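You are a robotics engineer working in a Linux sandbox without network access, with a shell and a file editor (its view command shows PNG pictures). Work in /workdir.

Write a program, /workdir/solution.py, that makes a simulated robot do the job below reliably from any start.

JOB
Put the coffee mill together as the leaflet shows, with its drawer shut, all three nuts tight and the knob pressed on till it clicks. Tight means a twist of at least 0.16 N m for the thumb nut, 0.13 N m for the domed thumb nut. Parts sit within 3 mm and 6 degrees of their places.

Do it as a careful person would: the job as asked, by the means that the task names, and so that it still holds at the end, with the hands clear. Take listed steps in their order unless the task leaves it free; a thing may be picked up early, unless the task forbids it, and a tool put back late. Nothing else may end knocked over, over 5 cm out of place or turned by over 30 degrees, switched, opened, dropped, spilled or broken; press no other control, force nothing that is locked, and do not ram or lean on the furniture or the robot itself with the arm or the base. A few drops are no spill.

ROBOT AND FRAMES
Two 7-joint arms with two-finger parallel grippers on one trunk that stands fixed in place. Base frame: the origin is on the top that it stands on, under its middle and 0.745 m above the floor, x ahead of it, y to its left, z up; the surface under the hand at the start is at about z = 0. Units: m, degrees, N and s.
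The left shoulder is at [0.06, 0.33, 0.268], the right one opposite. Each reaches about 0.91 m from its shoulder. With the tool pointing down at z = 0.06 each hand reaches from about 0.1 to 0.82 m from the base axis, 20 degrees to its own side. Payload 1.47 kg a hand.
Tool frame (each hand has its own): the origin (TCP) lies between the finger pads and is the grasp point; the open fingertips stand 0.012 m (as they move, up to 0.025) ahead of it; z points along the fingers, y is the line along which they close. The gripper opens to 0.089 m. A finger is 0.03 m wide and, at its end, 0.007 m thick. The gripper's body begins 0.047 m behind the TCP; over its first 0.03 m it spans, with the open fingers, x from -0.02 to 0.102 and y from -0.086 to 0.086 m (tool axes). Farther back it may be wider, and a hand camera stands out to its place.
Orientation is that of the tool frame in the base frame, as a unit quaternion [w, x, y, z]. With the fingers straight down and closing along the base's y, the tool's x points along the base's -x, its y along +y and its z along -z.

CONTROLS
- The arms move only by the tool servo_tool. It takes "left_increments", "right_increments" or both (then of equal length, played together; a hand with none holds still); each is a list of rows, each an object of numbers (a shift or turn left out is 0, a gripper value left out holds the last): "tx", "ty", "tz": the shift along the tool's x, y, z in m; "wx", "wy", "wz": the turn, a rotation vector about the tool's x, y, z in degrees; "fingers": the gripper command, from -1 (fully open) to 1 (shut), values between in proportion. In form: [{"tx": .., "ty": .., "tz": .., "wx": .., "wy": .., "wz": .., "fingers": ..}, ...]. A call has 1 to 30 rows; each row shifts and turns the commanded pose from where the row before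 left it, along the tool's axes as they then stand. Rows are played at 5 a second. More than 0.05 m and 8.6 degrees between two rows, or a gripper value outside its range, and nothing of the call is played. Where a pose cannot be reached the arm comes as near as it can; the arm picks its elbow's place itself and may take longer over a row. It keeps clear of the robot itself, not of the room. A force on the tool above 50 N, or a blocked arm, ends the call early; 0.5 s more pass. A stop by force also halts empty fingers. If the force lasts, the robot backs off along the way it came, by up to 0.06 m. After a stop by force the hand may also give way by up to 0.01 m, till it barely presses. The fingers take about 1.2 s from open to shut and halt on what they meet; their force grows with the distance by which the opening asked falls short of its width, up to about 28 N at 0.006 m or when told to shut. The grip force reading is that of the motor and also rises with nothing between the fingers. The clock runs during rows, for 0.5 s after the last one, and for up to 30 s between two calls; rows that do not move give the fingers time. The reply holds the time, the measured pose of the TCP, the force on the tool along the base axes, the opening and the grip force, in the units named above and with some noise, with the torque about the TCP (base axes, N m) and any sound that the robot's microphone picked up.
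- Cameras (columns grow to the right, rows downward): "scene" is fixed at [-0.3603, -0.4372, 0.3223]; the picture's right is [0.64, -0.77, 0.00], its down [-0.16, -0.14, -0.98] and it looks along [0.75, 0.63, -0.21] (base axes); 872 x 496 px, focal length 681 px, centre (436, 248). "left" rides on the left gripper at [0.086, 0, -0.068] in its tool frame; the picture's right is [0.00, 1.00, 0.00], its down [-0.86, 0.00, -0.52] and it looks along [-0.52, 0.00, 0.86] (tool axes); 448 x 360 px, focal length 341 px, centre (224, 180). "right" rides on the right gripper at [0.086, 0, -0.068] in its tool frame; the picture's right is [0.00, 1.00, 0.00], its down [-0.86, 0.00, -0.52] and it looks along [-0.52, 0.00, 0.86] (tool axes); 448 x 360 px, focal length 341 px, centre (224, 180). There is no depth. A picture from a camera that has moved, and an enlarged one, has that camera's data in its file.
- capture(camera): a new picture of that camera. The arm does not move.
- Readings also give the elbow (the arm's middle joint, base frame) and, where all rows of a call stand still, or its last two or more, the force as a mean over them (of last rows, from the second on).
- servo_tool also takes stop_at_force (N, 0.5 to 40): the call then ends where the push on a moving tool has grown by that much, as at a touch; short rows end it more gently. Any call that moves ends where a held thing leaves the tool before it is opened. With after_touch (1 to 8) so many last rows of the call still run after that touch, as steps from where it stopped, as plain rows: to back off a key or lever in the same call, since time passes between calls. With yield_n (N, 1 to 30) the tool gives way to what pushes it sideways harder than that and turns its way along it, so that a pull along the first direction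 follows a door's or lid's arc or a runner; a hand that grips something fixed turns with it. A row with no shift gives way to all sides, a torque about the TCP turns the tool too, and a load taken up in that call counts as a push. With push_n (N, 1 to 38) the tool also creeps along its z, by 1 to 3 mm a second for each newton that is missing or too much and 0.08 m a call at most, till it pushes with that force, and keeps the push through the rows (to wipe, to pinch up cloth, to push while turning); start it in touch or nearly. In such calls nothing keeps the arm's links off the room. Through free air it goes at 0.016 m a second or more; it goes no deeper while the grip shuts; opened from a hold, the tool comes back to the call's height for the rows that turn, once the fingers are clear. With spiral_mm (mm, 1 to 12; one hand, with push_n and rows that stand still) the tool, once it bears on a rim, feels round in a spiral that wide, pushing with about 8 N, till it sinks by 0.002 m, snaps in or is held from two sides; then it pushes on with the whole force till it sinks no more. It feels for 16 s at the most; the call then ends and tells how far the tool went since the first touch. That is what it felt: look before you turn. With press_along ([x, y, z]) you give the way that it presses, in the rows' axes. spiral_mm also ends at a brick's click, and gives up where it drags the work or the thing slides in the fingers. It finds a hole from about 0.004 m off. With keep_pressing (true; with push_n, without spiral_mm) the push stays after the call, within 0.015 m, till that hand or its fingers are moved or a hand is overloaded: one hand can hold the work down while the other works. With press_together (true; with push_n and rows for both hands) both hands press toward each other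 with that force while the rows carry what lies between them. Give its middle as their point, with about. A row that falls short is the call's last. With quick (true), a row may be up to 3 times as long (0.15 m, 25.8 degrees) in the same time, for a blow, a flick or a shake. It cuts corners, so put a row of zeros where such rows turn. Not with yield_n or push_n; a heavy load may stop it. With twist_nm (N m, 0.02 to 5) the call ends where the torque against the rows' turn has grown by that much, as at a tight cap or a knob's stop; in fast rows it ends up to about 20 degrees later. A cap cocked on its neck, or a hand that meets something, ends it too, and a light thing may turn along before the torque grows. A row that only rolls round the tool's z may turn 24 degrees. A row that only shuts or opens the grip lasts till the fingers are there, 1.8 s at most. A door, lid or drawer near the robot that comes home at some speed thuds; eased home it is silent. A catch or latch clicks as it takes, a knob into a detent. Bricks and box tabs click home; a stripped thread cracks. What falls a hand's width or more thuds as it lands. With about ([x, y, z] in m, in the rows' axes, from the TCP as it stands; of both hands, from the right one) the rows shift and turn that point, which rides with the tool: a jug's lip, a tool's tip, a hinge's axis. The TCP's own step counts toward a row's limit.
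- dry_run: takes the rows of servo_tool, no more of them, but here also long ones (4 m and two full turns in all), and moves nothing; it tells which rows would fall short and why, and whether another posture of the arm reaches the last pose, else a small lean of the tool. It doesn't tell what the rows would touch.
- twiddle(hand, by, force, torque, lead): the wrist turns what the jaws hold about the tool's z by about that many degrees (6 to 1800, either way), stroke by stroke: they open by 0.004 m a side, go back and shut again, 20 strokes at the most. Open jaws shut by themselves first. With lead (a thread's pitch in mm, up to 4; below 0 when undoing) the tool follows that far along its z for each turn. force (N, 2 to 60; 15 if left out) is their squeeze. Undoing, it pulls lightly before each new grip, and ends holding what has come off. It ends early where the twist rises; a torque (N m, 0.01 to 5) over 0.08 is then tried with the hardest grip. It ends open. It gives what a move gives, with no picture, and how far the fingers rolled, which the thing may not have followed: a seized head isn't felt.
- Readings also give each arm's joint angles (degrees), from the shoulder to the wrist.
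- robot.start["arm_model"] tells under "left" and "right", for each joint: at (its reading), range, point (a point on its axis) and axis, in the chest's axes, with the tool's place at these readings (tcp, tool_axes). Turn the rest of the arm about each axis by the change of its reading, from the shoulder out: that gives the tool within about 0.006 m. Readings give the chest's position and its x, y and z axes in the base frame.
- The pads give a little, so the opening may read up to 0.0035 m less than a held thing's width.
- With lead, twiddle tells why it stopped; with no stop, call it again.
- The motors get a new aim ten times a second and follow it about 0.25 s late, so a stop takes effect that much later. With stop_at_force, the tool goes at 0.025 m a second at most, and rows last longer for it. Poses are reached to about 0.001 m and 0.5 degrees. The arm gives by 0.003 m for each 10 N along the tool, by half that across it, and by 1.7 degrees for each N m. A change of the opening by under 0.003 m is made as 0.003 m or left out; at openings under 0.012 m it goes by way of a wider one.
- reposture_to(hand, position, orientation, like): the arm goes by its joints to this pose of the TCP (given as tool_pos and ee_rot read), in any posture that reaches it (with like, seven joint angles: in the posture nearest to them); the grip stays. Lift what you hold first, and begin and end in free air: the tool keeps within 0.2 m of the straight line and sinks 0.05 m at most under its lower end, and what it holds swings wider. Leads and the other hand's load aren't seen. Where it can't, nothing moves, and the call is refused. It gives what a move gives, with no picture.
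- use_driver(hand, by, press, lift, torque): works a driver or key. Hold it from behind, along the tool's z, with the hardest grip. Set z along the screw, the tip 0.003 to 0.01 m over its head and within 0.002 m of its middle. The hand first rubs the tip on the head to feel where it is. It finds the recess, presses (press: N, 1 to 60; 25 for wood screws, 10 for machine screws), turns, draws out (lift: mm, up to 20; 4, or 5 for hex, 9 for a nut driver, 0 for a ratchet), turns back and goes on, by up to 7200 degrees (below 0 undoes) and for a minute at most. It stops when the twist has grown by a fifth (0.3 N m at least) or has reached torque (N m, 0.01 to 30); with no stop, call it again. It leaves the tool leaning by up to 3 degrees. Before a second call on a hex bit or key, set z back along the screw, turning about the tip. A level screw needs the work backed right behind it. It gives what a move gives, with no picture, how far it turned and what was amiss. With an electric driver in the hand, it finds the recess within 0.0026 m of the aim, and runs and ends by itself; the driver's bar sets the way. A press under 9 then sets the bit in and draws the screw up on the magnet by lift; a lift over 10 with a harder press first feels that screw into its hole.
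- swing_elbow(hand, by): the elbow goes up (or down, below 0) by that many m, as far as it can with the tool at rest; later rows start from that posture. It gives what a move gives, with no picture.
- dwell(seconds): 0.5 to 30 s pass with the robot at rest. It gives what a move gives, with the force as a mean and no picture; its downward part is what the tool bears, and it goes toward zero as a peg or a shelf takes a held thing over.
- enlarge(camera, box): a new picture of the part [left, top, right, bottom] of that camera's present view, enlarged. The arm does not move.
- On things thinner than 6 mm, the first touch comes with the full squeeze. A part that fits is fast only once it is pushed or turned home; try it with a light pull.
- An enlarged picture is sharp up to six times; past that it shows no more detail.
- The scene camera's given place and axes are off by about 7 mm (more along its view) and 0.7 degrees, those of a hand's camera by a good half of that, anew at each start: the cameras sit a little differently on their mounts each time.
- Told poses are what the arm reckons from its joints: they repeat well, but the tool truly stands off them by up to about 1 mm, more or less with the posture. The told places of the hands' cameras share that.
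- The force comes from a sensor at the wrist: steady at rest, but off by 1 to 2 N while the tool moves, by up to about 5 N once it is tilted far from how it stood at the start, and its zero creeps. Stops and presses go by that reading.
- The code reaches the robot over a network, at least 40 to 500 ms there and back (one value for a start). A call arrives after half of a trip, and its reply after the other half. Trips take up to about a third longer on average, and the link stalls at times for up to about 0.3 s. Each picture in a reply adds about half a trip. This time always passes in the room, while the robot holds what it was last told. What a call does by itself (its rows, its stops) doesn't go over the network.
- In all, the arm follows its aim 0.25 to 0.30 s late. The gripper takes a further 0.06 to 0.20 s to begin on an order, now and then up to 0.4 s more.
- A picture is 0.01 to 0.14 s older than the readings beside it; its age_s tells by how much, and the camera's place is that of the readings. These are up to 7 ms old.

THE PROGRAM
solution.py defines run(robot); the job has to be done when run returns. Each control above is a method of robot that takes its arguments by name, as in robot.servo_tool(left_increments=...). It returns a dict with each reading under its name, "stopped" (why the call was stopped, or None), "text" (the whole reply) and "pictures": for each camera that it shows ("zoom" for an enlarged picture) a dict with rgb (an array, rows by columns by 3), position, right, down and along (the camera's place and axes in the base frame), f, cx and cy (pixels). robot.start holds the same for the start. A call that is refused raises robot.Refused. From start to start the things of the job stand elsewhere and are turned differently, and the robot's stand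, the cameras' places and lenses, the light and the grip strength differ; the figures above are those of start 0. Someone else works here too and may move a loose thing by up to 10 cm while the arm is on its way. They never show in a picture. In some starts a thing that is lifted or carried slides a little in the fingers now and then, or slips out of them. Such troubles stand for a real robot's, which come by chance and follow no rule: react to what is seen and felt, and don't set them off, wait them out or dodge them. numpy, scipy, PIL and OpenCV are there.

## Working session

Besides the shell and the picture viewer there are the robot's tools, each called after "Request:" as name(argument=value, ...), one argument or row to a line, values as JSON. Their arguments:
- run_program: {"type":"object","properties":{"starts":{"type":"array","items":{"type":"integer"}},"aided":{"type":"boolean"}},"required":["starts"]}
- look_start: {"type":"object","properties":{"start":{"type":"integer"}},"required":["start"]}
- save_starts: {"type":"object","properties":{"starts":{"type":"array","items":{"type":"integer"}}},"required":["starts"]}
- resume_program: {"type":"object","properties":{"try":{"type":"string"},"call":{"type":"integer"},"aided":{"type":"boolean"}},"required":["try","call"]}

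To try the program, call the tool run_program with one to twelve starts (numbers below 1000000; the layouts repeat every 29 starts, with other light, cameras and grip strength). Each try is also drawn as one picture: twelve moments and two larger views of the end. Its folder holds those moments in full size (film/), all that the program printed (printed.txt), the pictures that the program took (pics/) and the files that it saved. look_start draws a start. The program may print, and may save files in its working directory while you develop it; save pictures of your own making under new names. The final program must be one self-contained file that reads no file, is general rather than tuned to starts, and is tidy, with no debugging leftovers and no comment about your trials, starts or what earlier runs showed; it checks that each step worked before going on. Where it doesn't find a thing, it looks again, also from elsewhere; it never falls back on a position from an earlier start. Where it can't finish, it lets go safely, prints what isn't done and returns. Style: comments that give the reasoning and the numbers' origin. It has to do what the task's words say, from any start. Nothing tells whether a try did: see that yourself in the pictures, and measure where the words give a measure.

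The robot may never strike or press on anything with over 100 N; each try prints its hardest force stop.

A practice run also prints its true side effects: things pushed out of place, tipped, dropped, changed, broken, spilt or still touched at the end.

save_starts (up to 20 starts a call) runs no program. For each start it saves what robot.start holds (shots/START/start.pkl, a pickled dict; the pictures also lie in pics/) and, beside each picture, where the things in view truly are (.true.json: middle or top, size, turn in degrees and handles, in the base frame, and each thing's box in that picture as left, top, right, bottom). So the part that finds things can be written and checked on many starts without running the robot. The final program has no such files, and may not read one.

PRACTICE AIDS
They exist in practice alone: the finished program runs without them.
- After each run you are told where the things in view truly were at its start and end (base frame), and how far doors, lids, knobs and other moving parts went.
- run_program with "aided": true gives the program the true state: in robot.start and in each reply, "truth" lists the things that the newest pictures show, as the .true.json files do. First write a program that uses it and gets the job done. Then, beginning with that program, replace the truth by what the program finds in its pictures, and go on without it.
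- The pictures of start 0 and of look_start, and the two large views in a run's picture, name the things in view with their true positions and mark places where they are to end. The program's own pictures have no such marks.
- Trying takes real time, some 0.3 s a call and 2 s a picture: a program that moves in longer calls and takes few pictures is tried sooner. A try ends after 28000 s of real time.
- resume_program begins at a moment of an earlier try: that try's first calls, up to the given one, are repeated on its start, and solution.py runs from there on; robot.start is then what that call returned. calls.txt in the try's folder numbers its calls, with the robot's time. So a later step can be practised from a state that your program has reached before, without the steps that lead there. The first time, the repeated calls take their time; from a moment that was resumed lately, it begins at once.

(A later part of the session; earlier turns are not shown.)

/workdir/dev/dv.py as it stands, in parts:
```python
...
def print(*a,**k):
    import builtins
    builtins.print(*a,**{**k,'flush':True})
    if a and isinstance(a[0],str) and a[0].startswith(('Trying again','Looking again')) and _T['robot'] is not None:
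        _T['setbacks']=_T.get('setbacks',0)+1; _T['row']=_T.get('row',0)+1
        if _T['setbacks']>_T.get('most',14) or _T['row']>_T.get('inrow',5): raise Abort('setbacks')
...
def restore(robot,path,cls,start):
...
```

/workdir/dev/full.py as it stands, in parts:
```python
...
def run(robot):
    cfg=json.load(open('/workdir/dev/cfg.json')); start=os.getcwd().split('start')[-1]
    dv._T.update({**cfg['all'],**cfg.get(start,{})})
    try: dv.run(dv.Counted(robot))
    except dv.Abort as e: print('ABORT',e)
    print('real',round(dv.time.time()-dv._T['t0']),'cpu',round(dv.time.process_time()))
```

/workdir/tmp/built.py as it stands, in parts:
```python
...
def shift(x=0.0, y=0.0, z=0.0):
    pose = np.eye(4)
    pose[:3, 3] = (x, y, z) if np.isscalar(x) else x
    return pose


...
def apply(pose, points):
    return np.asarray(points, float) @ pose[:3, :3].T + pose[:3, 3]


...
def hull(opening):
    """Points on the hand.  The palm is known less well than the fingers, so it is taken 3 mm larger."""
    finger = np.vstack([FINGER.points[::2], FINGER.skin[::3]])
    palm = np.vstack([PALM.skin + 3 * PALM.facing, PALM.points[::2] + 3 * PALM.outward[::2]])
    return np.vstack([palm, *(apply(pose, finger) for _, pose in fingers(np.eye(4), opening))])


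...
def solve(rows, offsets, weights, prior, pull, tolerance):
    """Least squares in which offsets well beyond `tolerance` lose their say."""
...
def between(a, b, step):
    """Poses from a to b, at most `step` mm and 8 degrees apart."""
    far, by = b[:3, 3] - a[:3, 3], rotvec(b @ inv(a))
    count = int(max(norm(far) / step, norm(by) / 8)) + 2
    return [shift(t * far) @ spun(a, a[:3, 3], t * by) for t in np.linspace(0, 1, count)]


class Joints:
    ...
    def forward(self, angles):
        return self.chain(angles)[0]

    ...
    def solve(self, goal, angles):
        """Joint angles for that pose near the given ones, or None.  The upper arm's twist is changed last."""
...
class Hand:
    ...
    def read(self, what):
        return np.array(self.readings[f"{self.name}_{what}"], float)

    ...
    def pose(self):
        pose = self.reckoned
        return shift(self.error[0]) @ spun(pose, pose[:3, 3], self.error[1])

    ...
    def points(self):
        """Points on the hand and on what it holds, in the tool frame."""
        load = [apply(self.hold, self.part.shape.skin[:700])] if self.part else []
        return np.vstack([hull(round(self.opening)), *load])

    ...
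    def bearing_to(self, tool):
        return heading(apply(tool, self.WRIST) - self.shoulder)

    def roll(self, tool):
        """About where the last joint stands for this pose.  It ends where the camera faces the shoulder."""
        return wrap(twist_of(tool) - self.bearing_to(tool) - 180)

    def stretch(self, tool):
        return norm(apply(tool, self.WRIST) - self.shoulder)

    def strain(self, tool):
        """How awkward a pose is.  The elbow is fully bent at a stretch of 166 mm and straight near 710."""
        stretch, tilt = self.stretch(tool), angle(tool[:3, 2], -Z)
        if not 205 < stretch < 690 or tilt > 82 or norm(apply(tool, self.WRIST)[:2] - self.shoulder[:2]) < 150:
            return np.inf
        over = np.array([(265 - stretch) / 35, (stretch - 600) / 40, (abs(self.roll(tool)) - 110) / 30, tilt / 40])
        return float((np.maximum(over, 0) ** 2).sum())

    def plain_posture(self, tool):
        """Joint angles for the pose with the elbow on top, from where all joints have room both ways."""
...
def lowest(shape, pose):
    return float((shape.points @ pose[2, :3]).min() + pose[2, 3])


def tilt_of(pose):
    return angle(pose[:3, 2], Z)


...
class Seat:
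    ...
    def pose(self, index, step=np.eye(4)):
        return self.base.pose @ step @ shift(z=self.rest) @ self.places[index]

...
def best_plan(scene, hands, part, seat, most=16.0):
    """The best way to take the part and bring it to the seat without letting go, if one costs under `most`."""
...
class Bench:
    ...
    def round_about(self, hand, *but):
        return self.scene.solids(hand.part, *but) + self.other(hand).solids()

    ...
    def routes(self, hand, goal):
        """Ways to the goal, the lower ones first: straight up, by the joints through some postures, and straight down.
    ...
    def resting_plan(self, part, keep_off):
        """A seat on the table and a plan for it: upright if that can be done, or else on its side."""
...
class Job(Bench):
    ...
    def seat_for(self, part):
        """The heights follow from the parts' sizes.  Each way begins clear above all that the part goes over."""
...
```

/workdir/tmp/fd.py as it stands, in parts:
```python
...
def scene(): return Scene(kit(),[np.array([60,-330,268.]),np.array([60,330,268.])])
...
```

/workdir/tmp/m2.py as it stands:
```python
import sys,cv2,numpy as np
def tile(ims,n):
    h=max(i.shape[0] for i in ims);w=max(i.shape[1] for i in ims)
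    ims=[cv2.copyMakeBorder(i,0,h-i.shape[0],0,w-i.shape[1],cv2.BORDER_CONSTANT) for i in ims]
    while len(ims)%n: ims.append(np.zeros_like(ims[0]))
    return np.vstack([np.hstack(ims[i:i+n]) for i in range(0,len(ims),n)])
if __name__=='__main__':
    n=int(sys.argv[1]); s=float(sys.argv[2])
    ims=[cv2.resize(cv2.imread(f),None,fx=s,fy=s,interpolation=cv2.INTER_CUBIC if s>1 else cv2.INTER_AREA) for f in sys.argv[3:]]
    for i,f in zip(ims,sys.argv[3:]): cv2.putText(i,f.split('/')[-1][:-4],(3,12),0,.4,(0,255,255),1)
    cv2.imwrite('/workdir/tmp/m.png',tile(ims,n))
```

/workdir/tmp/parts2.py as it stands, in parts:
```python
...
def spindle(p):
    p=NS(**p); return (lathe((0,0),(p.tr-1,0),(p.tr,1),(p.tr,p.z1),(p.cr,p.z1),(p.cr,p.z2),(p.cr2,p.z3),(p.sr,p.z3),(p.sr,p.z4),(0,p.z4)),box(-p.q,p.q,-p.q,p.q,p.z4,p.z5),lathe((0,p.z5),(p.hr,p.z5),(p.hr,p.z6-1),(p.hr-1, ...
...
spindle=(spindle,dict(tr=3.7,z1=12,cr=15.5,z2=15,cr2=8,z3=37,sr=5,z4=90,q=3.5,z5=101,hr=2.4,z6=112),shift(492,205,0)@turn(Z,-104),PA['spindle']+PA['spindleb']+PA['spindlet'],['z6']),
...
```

View /workdir/tmp/m.png

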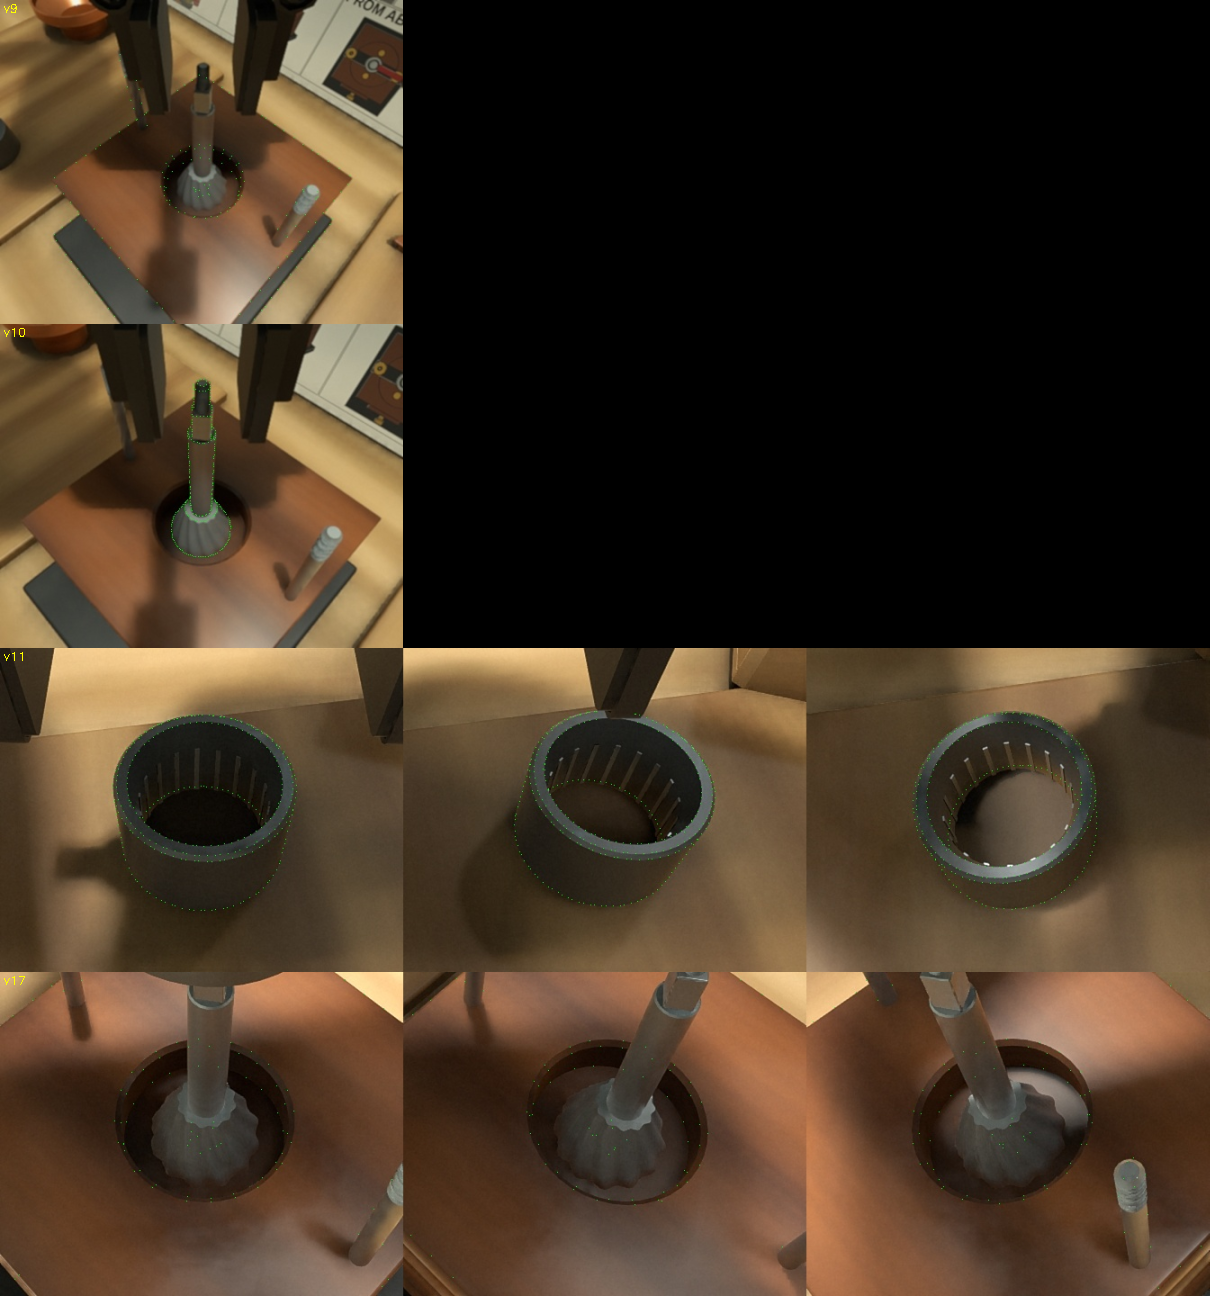

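```bash
cd /workdir/runs/026_start7; python3 ../../tmp/m2.py 1 0.8 v109.jpg v110.jpg v111.jpg v112.jpg v117.jpg; cd ../..; grep knob runs/026_start*/printed.txt | grep "candidate\|before\|plan\|Trying" | cut -c1-160; cut -c1-200 runs/026_start4/printed.txt | sed -n '/saved s4/,$p' | grep -v "in hand\|^real\| case " | head -70
```

```text
runs/026_start3/printed.txt:#127 candidate knob [ 280. -180.] (0, 180) 0.79 
runs/026_start4/printed.txt:#131 candidate knob [ 192. -292.] (0, 180) 0.67 
runs/026_start4/printed.txt:#751 plan knob right 3.6 tilt 27 grip [18.8  0.  25.4] 14 
runs/026_start5/printed.txt:#129 candidate knob [ 280. -264.] (0, 180) 0.76 
runs/026_start5/printed.txt:#708 plan knob right 12.2 tilt 63 grip [-19.3   0.   34.9] 8 
runs/026_start5/printed.txt:#709 plan knob right 14.2 tilt 63 grip [-19.3   0.   34.9] 8 
runs/026_start5/printed.txt:#709 plan knob right 8.3 tilt 23 grip [-23.1   0.   17.3] 14 
runs/026_start5/printed.txt:#709 plan knob right 10.3 tilt 23 grip [-23.1   0.   17.3] 14 
runs/026_start5/printed.txt:#709 plan knob right 12.3 tilt 23 grip [-23.1   0.   17.3] 14 
runs/026_start7/printed.txt:#125 candidate knob [ 248. -276.] (0, 180) 0.68 
runs/026_start7/printed.txt:#902 plan knob left 10.3 tilt 49 grip [-22.1   0.   29.5] 8 
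runs/026_start7/printed.txt:Trying again, as the knob isn't where it was.
runs/026_start7/printed.txt:#915 plan knob left 10.1 tilt 59 grip [-22.1   0.   29.5] 8 
runs/026_start7/printed.txt:Trying again, as the knob isn't where it was.
runs/026_start7/printed.txt:#925 plan knob left 2.5 tilt 23 grip [-16.3   0.   11.5] 8 
runs/026_start7/printed.txt:Trying again, as the knob isn't where it was.
runs/026_start7/printed.txt:#937 plan knob left 5.0 tilt 45 grip [-18.6   0.   25.9] 8 
=== saved s4 at call 406  t=531.9 cpu=61
/workdir/src/e_find.py:167: RuntimeWarning: overflow encountered in multiply
  return cv2.distanceTransform(free, cv2.DIST_L2, 3) * GRID <= margin
#406 making room thumb nut [376. 272.  10.] 
#406 plan thumb nut left 1.7 tilt 0 grip [-6.   0.  28.9] 14 
#419 before pick 0.88 [-0.1  0.2  1.1] 0.0 [v37]
#427 gripped False 23.9 23.2 [ 1.  -0.1  0.5] 
#446 fed True [-0.   0.1  0.5] 
#448 making room crank [246.  513.2   0.1] 
#448 plan crank left 2.7 tilt 1 grip [29.  -0.  28.8] 14 
#461 before pick 0.72 [ 0.4 -0.   1.7] 0.0 [v41]
#469 gripped False 12.0 11.6 [0.6 0.1 0.2] 
Trying again, as the crank slipped out of the fingers.
Trying again, as no way was found to handle the notched wheel.
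#485 candidate crank [ 324. -236.] (0, 0) 0.63 
#490 candidate notched wheel [ 320. -120.] (0, 180) 0.86 
#490 to seat notched wheel 3.3 tilt 0 
#490 plan notched wheel right 3.3 tilt 0 grip [-0.   0.  26.8] 14 
#500 before pick 0.88 [ 0.7 -0.9  0.1] 0.0 [v43]
#508 gripped False 33.5 33.2 [-0.7 -1.2  0. ] 
#525 base spindle 0.63 [0.1 0.6 0. ] -0.0 [v47]
#537 fed True [ 0.4  0.  -0.2] 
#549 inspect notched wheel 0.82 [-0.1  0.3 -0.3] 0.0 [('case', [338, 44, 71], -90.0), ('wheel', [346, 44, 136], 8.0)] [v51]
=== saved s9 at call 550  t=809.0 cpu=217
#555 square [-0.1 -1.3  1.3] [(47, 0.56), (65, 0.46), (3, 0.52), (23, 0.62), (23, 0.63), (26, 0.64), (30, 0.63), (30, 0.62), (46, 0.55)] [v52]
#576 square [ 0.3 -0.1 -1.9] [(1, 0.78), (1, 0.78), (1, 0.78), (2, 0.77), (37, 0.51), (56, 0.53), (1, 0.77), (1, 0.77), (1, 0.77)] [v53]
#576 to seat crank 1.5 tilt 0 
#576 plan crank right 1.5 tilt 1 grip [29.   0.  28.8] 14 
#588 before pick 0.7 [-0.9  1.5 -0.7] 0.0 [v54]
#596 gripped False 12.0 11.6 [-0.2 -0.7 -0.5] 
#611 base spindle 0.55 [0.  1.1 0. ] 0.0 [v58]
#622 fed True [-0.1 -0.2  0.8] 
#634 inspect crank 0.67 [ 0.  -0.  -1.8] 4.6 [('case', [338, 44, 71], -90.0), ('crank', [346, 5, 151], -90.0), ('knob', [191, -291, 13], -107.0), ('board', [350, -180, 9], -90.0)] [v62]
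#641 inspect crank 0.7 [ 0.  -0.8 -2.7] 4.5 [('case', [338, 44, 71], -90.0), ('crank', [346, 5, 151], -90.0), ('knob', [191, -291, 13], -107.0)] [v64]
=== saved s10 at call 642  t=924.4 cpu=223
#642 to seat domed nut 2.8 tilt 0 
#642 plan domed nut right 2.8 tilt 0 grip [-0.   0.  27.4] 14 
#654 before pick 0.85 [1.3 0.1 1. ] 0.0 [v65]
#662 gripped False 21.6 21.2 [-0.6 -0.5 -0.2] 
#677 base spindle 0.61 [-0.  -0.1  0.1] 0.0 [v69]
#685 fed True [0.4 0.5 0.9] 
#692 crank 0.73 -89.8 4.72 [('case', [338, 44, 71], -90.0), ('crank', [346, 5, 151], -90.0), ('knob', [191, -291, 13], -107.0), ('board', [350, -180, 9], -90.0)] [v73]
#692 holding 2.0 right 18.5 
#713 before turning 0.88 [0.6 0.1 7.2] 0.0 [v74]
#720 twiddle None [ 0.1  0.4 -1.3] -1 32.8 [0.4 0.5 0. ] ['fingers rolled: 720.0', 'strokes: 6'] [('case', [338, 44, 71], -90.0), ('nut', [376, 273, 17], -54.0), ('nut', [517, -199, 7], -100.0), ('nut
#722 twiddle None [ 0.1 -0.2 -3.6] -1 32.8 [0.3 0.3 0.2] ['fingers rolled: 720.0', 'strokes: 6'] [('case', [338, 44, 71], -90.0), ('nut', [376, 273, 17], -54.0), ('nut', [517, -199, 7], -100.0), ('nut
#727 twiddle None [ 0.2 -0.9 -5.4] -1 32.8 [0.6 0.7 0.3] ['fingers rolled: 720.0', 'strokes: 6'] [('case', [338, 44, 71], -90.0), ('nut', [376, 273, 17], -54.0), ('nut', [517, -199, 7], -100.0), ('nut
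#730 twiddle the twist at the wrist rose to the torque asked for [ 0.4  1.1 -6. ] 14 33.5 [0.1 0.6 0.5] ['fingers rolled: 155.0', 'strokes: 5'] [('case', [338, 44, 71], -90.0), ('nut', [376, 273, 17],
#745 inspect domed nut 0.88 [-0.5 -0.8  1.8] 0.0 [('case', [338, 44, 71], -90.0), ('nut', [376, 273, 17], -54.0), ('nut', [517, -199, 7], -100.0), ('nut', [346, 43, 165], 18.0)] [v76]
#750 crank 0.77 -89.92 1.91 [('case', [338, 44, 71], -90.0), ('crank', [346, 5, 154], -90.0), ('knob', [191, -291, 13], -107.0)] [v78]
=== saved s11 at call 751  t=1252.1 cpu=234
#751 to seat knob 3.6 tilt 60 
#751 plan knob right 3.6 tilt 27 grip [18.8  0.  25.4] 14 
#764 before pick 0.7 [ 1.3 -0.4  0.3] 90.7 [v79]
#772 gripped False 26.8 26.8 [-0.9  0.   0.9] 
#787 base crank 0.69 [0.2 0.4 0.4] -0.08 [v83]
#796 fed False [ 0.9 -0.9 -3.2] 
#804 on knob [ 0.6 -0.2  1.5] [('case', [338, 44, 71], -90.0), ('knob', [346, -38, 172], 3.0)] 
#805 pressed 12.0 None [ 1.8 -0.3 -0. ] [-1.1 -4.3 12.2] ['t: 1326.8', 'heard: snap'] [('case', [338, 44, 71], -90.0), ('knob', [347, -39, 171], 3.0)] 
#806 pressed 22.0 None [ 3.3 -0.3  0.2] [-1.9 -8.4 20.8] ['t: 1329.5'] [('case', [338, 44, 71], -90.0), ('knob', [349, -39, 171], 3.0)] 
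#807 pressed 30.0 None [ 4.7 -0.6 -0.3] [ -2.3 -10.6  30.3] ['t: 1332.2'] [('case', [338, 44, 71], -90.0), ('knob', [351, -39, 171], 3.0)] 
#808 pressed 38.0 None [ 6.7 -0.4 -0.3] [ -1.9 -14.4  37. ] ['t: 1334.8'] [('case', [338, 44, 71], -90.0), ('knob', [352, -38, 171], 2.0)] 
Trying again, as the right arm didn't get there (None).
#814 on knob [-0.3 -0.5  0.4] [('case', [338, 44, 71], -90.0), ('knob', [344, -39, 171], -2.0)] 
#815 pressed 12.0 None [ 2.  -0.2  0.3] [-1.9 -5.8 13.1] ['t: 1346.5'] [('case', [338, 44, 71], -90.0), ('knob', [346, -39, 171], -2.0)] 
#816 pressed 22.0 None [ 3.2 -0.5  0.1] [-1.7 -8.2 21.1] ['t: 1349.2'] [('case', [338, 44, 71], -90.0), ('knob', [348, -39, 171], -2.0)] 
#817 pressed 30.0 None [ 4.8 -0.3 -0.1] [ -2.2 -12.2  29.5] ['t: 1351.9'] [('case', [338, 44, 71], -90.0), ('knob', [349, -39, 171], -2.0)] 
#818 pressed 38.0 None [ 5.6 -0.5 -0.3] [ -1.6 -14.4  37.4] ['t: 1354.6'] [('case', [338, 44, 71], -90.0), ('knob', [350, -39, 171], -2.0)] 
Trying again, as the right arm didn't get there (None).
#824 on knob [0.5 0.2 0.4] [('case', [338, 44, 71], -90.0), ('knob', [344, -39, 171], -6.0)] 
```

View /workdir/tmp/m.png

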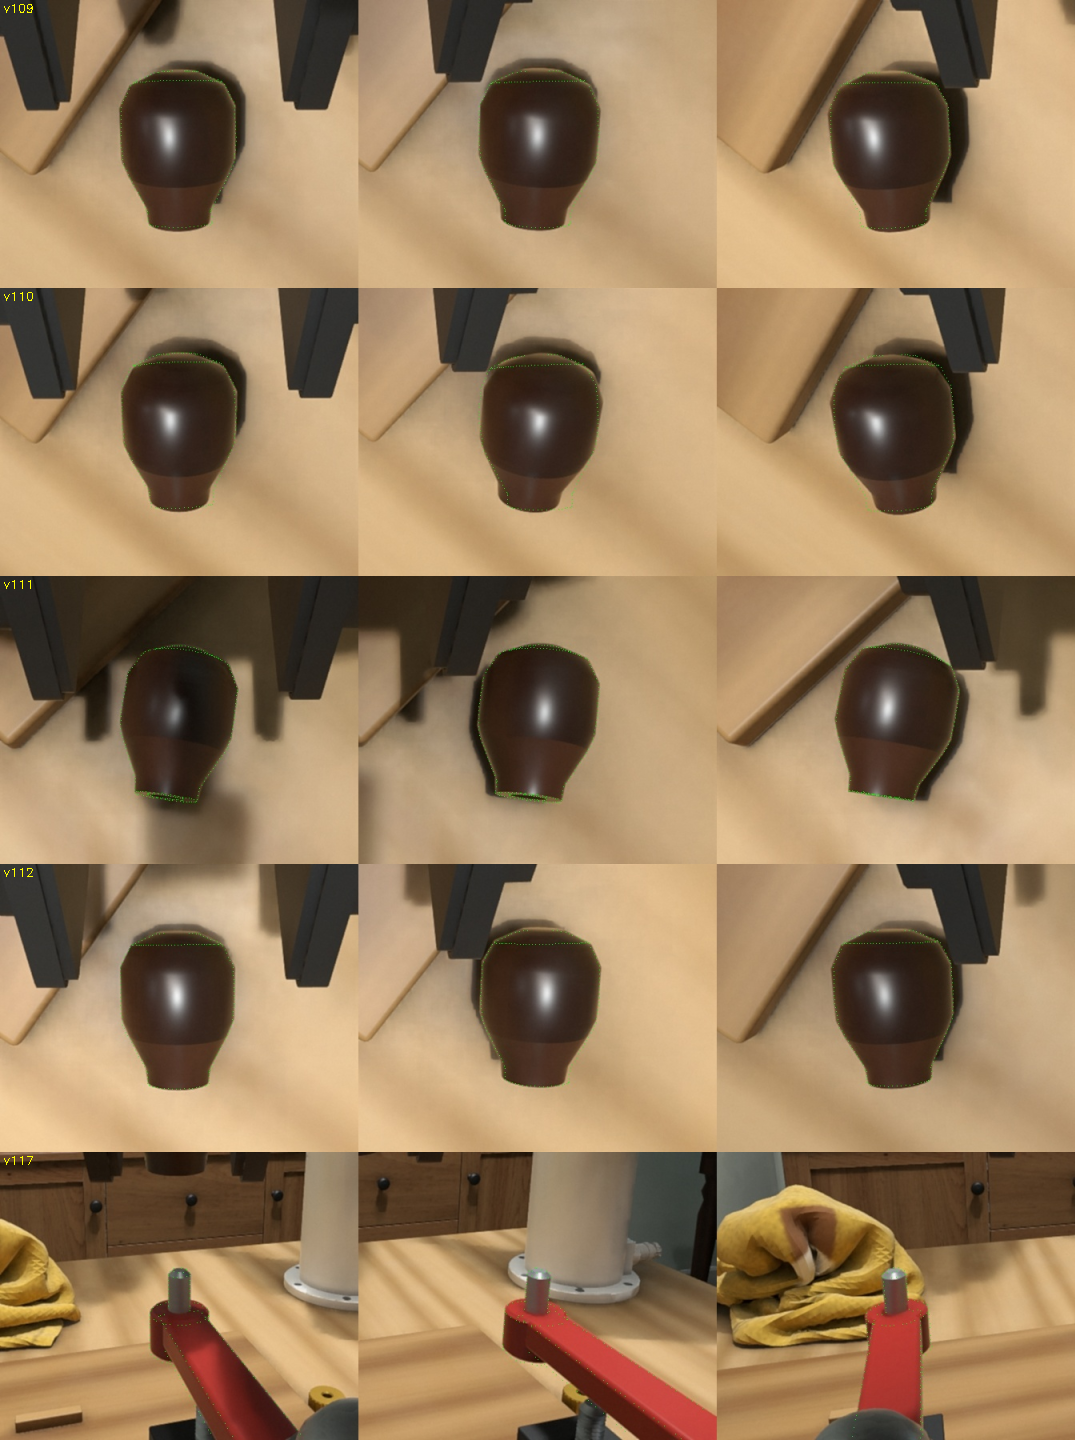

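```bash
cd /workdir && cat tmp/pl4.py | head -30; cat > tmp/q1.py <<'E'
import sys; sys.path.insert(0,'dev')
from dv import *
import dv
class R:
    start={}; Refused=ValueError
def get(run,st):
    r=R(); r.start={}; return restore(r,f'runs/{run}/state_{st}.pkl',Job,int(run.split('start')[1]))
if __name__=='__main__':
    b=get('026_start4','s4'); w=b.scene.parts[9]; print(w.pose, tilt_of(w.pose)); print(b.spindle.pose)
    t=time.time(); p=best_plan(b.scene,b.hands,w,b.seat_for(w)); print(p and p.cost,time.time()-t)
    b=get('026_start5','s11'); k=b.knob; print(k.pose,tilt_of(k.pose),lowest(KNOB,k.pose))
    for t in b.scene.parts: print(t.name,t.middle,round(tilt_of(t.pose)))
    t=time.time(); p=best_plan(b.scene,b.hands,k,b.seat_for(k)); print(p and (p.cost,p.hand.name),time.time()-t)
    print([h.pose[:3,3] for h in b.hands], len(hull(30)))
E
python3 tmp/q1.py
```

```text
import sys; sys.path.insert(0,'/workdir/dev')
from dv import *
class R:
    start={}; Refused=Exception
b=restore(R,'runs/019_start7/state_foundb.pkl',Job,7)
def tp(s,name):
    t=[t for t in truth(s) if name in t['name']][0]; return shift(1000*t['centre'][0],1000*t['centre'][1])@turn(Z,t.get('yaw',t.get('turn'))+90)
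Lrel=inv(tp(7,'leaflet'))@b.scene.leaflet.pose
for part in b.scene.parts[:-3]:
    seat=b.seat_for(part); part.pose=seat.base.pose@seat.places[0]; part.due=inv(b.scene.case.pose)@part.pose
for p in b.scene.parts[-3:]: p.pose=None
b.scene.boards=[]
for s in range(29):
    b.scene.move_mill(tp(s,'case')@shift(8)); b.scene.leaflet.pose=tp(s if any('leaflet' in t['name'] for t in truth(s)) else 7,'leaflet')@Lrel
    t=time.time(); out=[]
    for to in(-90,90):
        c,h,way,o=b.holder_for(to); out.append((round(c,1),h and h.name,o,way and (round(angle(way[1][:3,2],-Z)),round(heading(way[1][:3,2])),'camup' if way[1][2,0]>0 else 'camdown')))
    print(s,b.scene.case.pose[:2,3].round(),round(heading(b.scene.case.pose[:,0])),*out,round(time.time()-t,1))
[[  -1.     -0.02    0.01  318.57]
 [   0.02   -1.     -0.01 -121.51]
 [   0.01   -0.      1.      8.81]
 [   0.      0.      0.      1.  ]] 0.418015542348546
[[ -0.51   0.86  -0.   345.78]
 [ -0.86  -0.51   0.    43.1 ]
 [  0.     0.     1.    52.79]
 [  0.     0.     0.     1.  ]]
None 15.257439374923706
[[  -0.04    0.05    1.    260.96]
 [  -0.03    1.     -0.05 -265.33]
 [  -1.     -0.03   -0.03   13.93]
 [   0.      0.      0.      1.  ]] 91.9887329554327 -0.3356333628484851
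drawer [217.89 428.24  28.62] 0
spindle [340.1   96.76 109.27] 0
burr ring [340.82  96.35  80.34] 0
hopper [340.01  95.61 100.98] 0
bridge bar [341.11  96.61 126.14] 0
thumb nut [262.76 -60.43  17.01] 1
thumb nut [ 245.16 -101.47   17.16] 1
half lid [482.26 -27.29  23.43] 0
half lid [ 474.5  -174.31   23.43] 1
notched wheel [340.46  97.01 135.59] 0
crank [339.7   58.16 154.71] 1
domed nut [340.52  96.5  164.37] 0
knob [ 278.78 -266.27   13.31] 92
(np.float64(6.3316450127953265), 'right') 3.443749189376831
[array([ 319.98, -450.42,  329.56]), array([319.99,  23.18, 273.67])] 3342
```

```bash
cd /workdir && cat > tmp/q2.py <<'E'
exec(open('tmp/q1.py').read().split("if __name__")[0])
b=get('026_start5','s11'); k=b.knob
p=best_plan(b.scene,b.hands,k,b.seat_for(k)); aside,m=b.resting_plan(k,[])
for p in (p,m):
    h=p.hand; goal=p.start@p.grip@shift(z=-STAND_OFF); print('goal',goal[:3,3],goal[:3,2],h.stretch(goal),h.strain(goal),h.opening)
    pts=h.points(); solids=b.round_about(h); print('room',gap(apply(goal,pts),solids))
    for up,post,over in b.routes(h,goal):
        across=[h.joints.forward(a+t*(c-a)) for a,c in zip(post,post[1:]) for t in np.linspace(0,1,int(norm(c-a)/4)+2)]
        print(over[2,3],len(post),[round(gap(apply(q,pts),solids)) for q in across],[round(gap(apply(q,pts),solids)) for q in between(over,goal,18)])
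E
python3 tmp/q2.py
```

```text
goal [ 291.22 -284.19   77.22] [-0.28  0.26 -0.92] 302.69293413994734 0.31813537417752974 25.1
room 20.0
200.0 2 [20, 20, 20, 20, 20, 20, 20, 20, 20, 20, 20, 20, 20, 20, 20, 20, 20, 20, 20, 20, 20, 20, 20, 20, 20, 20, 20, 20, 20, 20, 20, 20, 20, 20] [20, 20, 20, 20, 20, 20, 20, 20]
230.0 2 [20, 20, 20, 20, 20, 20, 20, 20, 20, 20, 20, 20, 20, 20, 20, 20, 20, 20, 20, 20, 20, 20, 20, 20, 20, 20, 20, 20, 20, 20, 20, 20, 20, 20] [20, 20, 20, 20, 20, 20, 20, 20, 20, 20]
265.0 2 [20, 20, 20, 20, 20, 20, 20, 20, 20, 20, 20, 20, 20, 20, 20, 20, 20, 20, 20, 20, 20, 20, 20, 20, 20, 20, 20, 20, 20, 20, 20, 20, 20, 20, 20] [20, 20, 20, 20, 20, 20, 20, 20, 20, 20, 20, 20]
310.0 2 [20, 20, 20, 20, 20, 20, 20, 20, 20, 20, 20, 20, 20, 20, 20, 20, 20, 20, 20, 20, 20, 20, 20, 20, 20, 20, 20, 20, 20, 20, 20, 20, 20, 20, 20] [20, 20, 20, 20, 20, 20, 20, 20, 20, 20, 20, 20, 20, 20]
360.0 2 [20, 20, 20, 20, 20, 20, 20, 20, 20, 20, 20, 20, 20, 20, 20, 20, 20, 20, 20, 20, 20, 20, 20, 20, 20, 20, 20, 20, 20, 20, 20, 20, 20, 20, 20, 20] [20, 20, 20, 20, 20, 20, 20, 20, 20, 20, 20, 20, 20, 20, 20, 20, 20]
420.0 2 [20, 20, 20, 20, 20, 20, 20, 20, 20, 20, 20, 20, 20, 20, 20, 20, 20, 20, 20, 20, 20, 20, 20, 20, 20, 20, 20, 20, 20, 20, 20, 20, 20, 20, 20, 20] [20, 20, 20, 20, 20, 20, 20, 20, 20, 20, 20, 20, 20, 20, 20, 20, 20, 20, 20, 20, 20]
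490.0 2 [20, 20, 20, 20, 20, 20, 20, 20, 20, 20, 20, 20, 20, 20, 20, 20, 20, 20, 20, 20, 20, 20, 20, 20, 20, 20, 20, 20, 20, 20, 20, 20, 20, 20, 20, 20, 20] [20, 20, 20, 20, 20, 20, 20, 20, 20, 20, 20, 20, 20, 20, 20, 20, 20, 20, 20, 20, 20, 20, 20, 20]
200.0 4 [20, 20, 20, 20, 20, 20, 20, 20, 20, 20, 20, 20, 20, 20, 20, 20, 20, 20, 20, 20, 20, 20, 20, 20, 20, 20, 20, 20, 20, 20, 20, 20, 20, 20, 20, 20, 20, 20, 20, 20, 20, 20, 20, 20, 20, 20, 20, 20, 20, 20, 20, 20, 20] [20, 20, 20, 20, 20, 20, 20, 20]
230.0 4 [20, 20, 20, 20, 20, 20, 20, 20, 20, 20, 20, 20, 20, 20, 20, 20, 20, 20, 20, 20, 20, 20, 20, 20, 20, 20, 20, 20, 20, 20, 20, 20, 20, 20, 20, 20, 20, 20, 20, 20, 20, 20, 20, 20, 20, 20, 20, 20, 20, 20, 20, 20, 20] [20, 20, 20, 20, 20, 20, 20, 20, 20, 20]
265.0 4 [20, 20, 20, 20, 20, 20, 20, 20, 20, 20, 20, 20, 20, 20, 20, 20, 20, 20, 20, 20, 20, 20, 20, 20, 20, 20, 20, 20, 20, 20, 20, 20, 20, 20, 20, 20, 20, 20, 20, 20, 20, 20, 20, 20, 20, 20, 20, 20, 20, 20, 20, 20, 20] [20, 20, 20, 20, 20, 20, 20, 20, 20, 20, 20, 20]
310.0 4 [20, 20, 20, 20, 20, 20, 20, 20, 20, 20, 20, 20, 20, 20, 20, 20, 20, 20, 20, 20, 20, 20, 20, 20, 20, 20, 20, 20, 20, 20, 20, 20, 20, 20, 20, 20, 20, 20, 20, 20, 20, 20, 20, 20, 20, 20, 20, 20, 20, 20, 20, 20, 20] [20, 20, 20, 20, 20, 20, 20, 20, 20, 20, 20, 20, 20, 20]
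360.0 4 [20, 20, 20, 20, 20, 20, 20, 20, 20, 20, 20, 20, 20, 20, 20, 20, 20, 20, 20, 20, 20, 20, 20, 20, 20, 20, 20, 20, 20, 20, 20, 20, 20, 20, 20, 20, 20, 20, 20, 20, 20, 20, 20, 20, 20, 20, 20, 20, 20, 20, 20, 20] [20, 20, 20, 20, 20, 20, 20, 20, 20, 20, 20, 20, 20, 20, 20, 20, 20]
420.0 4 [20, 20, 20, 20, 20, 20, 20, 20, 20, 20, 20, 20, 20, 20, 20, 20, 20, 20, 20, 20, 20, 20, 20, 20, 20, 20, 20, 20, 20, 20, 20, 20, 20, 20, 20, 20, 20, 20, 20, 20, 20, 20, 20, 20, 20, 20, 20, 20, 20, 20, 20, 20] [20, 20, 20, 20, 20, 20, 20, 20, 20, 20, 20, 20, 20, 20, 20, 20, 20, 20, 20, 20, 20]
490.0 4 [20, 20, 20, 20, 20, 20, 20, 20, 20, 20, 20, 20, 20, 20, 20, 20, 20, 20, 20, 20, 20, 20, 20, 20, 20, 20, 20, 20, 20, 20, 20, 20, 20, 20, 20, 20, 20, 20, 20, 20, 20, 20, 20, 20, 20, 20, 20, 20, 20, 20, 20, 20] [20, 20, 20, 20, 20, 20, 20, 20, 20, 20, 20, 20, 20, 20, 20, 20, 20, 20, 20, 20, 20, 20, 20, 20]
goal [ 335.54 -280.1    51.72] [-0.87  0.18 -0.45] 502.5251773224068 7.221100388836351 25.1
room 20.0/workdir/src/e_find.py:167: RuntimeWarning: overflow encountered in multiply
  return cv2.distanceTransform(free, cv2.DIST_L2, 3) * GRID <= margin
```

```bash
cd /workdir && cat > tmp/q2.py <<'E'
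exec(open('tmp/q1.py').read().split("if __name__")[0])
b=get('026_start5','s11'); k=b.knob
for i in range(4):
    aside,p=b.resting_plan(k,[])
    h=p.hand; goal=p.start@p.grip@shift(z=-STAND_OFF); print('goal',round(p.cost,1),goal[:3,3],goal[:3,2],goal[:3,0],h.stretch(goal),h.strain(goal),h.roll(goal))
    k.failures.append((h,p.start@p.grip))
    for T in (p.start@p.grip,goal,*[shift(z=z-goal[2,3])@goal for z in (120,160,200,260)]):
        print('  ',T[2,3].round(),h.plain_posture(T),[h.joints.solve(T,np.array([-h.side*h.bearing_to(T),0,0,110,f,80,h.side*h.roll(T)])) for f in (0,)])
print(h.joints.limits)
E
python3 tmp/q2.py 2>&1 | grep -v Warn
```

```text
  return cv2.distanceTransform(free, cv2.DIST_L2, 3) * GRID <= margin
goal 12.2 [ 335.54 -280.1    51.72] [-0.87  0.18 -0.45] [-0.48 -0.2   0.85] 502.5251773224068 7.221100388836351 -175.26999516700275
   31.0 [  1.92  32.37   0.02 122.61  11.84  87.5  168.73] [array([  1.92,  32.37,   0.02, 122.61,  11.84,  87.5 , 168.73])]
   52.0 [  0.64  34.38   0.02 113.74  10.73  94.36 169.47] [array([  0.64,  34.38,   0.02, 113.74,  10.73,  94.36, 169.47])]
   120.0 [  0.42  25.74  -0.   113.91  10.76 102.72 170.92] [array([  0.42,  25.74,  -0.  , 113.91,  10.76, 102.72, 170.92])]
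   160.0 None [None]
   200.0 None [None]
   260.0 None [None]
goal 14.2 [ 335.54 -280.1    51.72] [-0.87  0.18 -0.45] [-0.48 -0.2   0.85] 502.5251773224068 7.221100388836351 -175.26999516700275
   31.0 [  1.92  32.37   0.02 122.61  11.84  87.5  168.73] [array([  1.92,  32.37,   0.02, 122.61,  11.84,  87.5 , 168.73])]
   52.0 [  0.64  34.38   0.02 113.74  10.73  94.36 169.47] [array([  0.64,  34.38,   0.02, 113.74,  10.73,  94.36, 169.47])]
   120.0 [  0.42  25.74  -0.   113.91  10.76 102.72 170.92] [array([  0.42,  25.74,  -0.  , 113.91,  10.76, 102.72, 170.92])]
   160.0 None [None]
   200.0 None [None]
   260.0 None [None]
goal 8.3 [ 291.22 -284.19   77.22] [-0.28  0.26 -0.92] [-0.96 -0.02  0.28] 302.6929341399473 5.389590219072788 -177.5596725895392
   36.0 [  2.93  -9.81  -0.04 164.44  23.72  43.83 164.32] [array([  2.93,  -9.81,  -0.04, 164.44,  23.72,  43.83, 164.32])]
   77.0 [ -0.95 -16.42  -0.03 160.85  18.73  54.03 166.8 ] [array([ -0.95, -16.42,  -0.03, 160.85,  18.73,  54.03, 166.8 ])]
   120.0 [ -1.86 -23.65  -0.02 158.2   16.58  63.64 169.63] [array([ -1.86, -23.65,  -0.02, 158.2 ,  16.58,  63.64, 169.63])]
   160.0 None [None]
   200.0 None [None]
   260.0 None [None]
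goal 10.3 [ 291.22 -284.19   77.22] [-0.28  0.26 -0.92] [-0.96 -0.02  0.28] 302.6929341399473 5.389590219072788 -177.5596725895392
   36.0 [  2.93  -9.81  -0.04 164.44  23.72  43.83 164.32] [array([  2.93,  -9.81,  -0.04, 164.44,  23.72,  43.83, 164.32])]
   77.0 [ -0.95 -16.42  -0.03 160.85  18.73  54.03 166.8 ] [array([ -0.95, -16.42,  -0.03, 160.85,  18.73,  54.03, 166.8 ])]
   120.0 [ -1.86 -23.65  -0.02 158.2   16.58  63.64 169.63] [array([ -1.86, -23.65,  -0.02, 158.2 ,  16.58,  63.64, 169.63])]
   160.0 None [None]
   200.0 None [None]
   260.0 None [None]
[[-175.  175.]
 [-116.  118.]
 [-175.  175.]
 [  -3.  181.]
 [-175.  175.]
 [ -95.  178.]
 [-175.  175.]]
```

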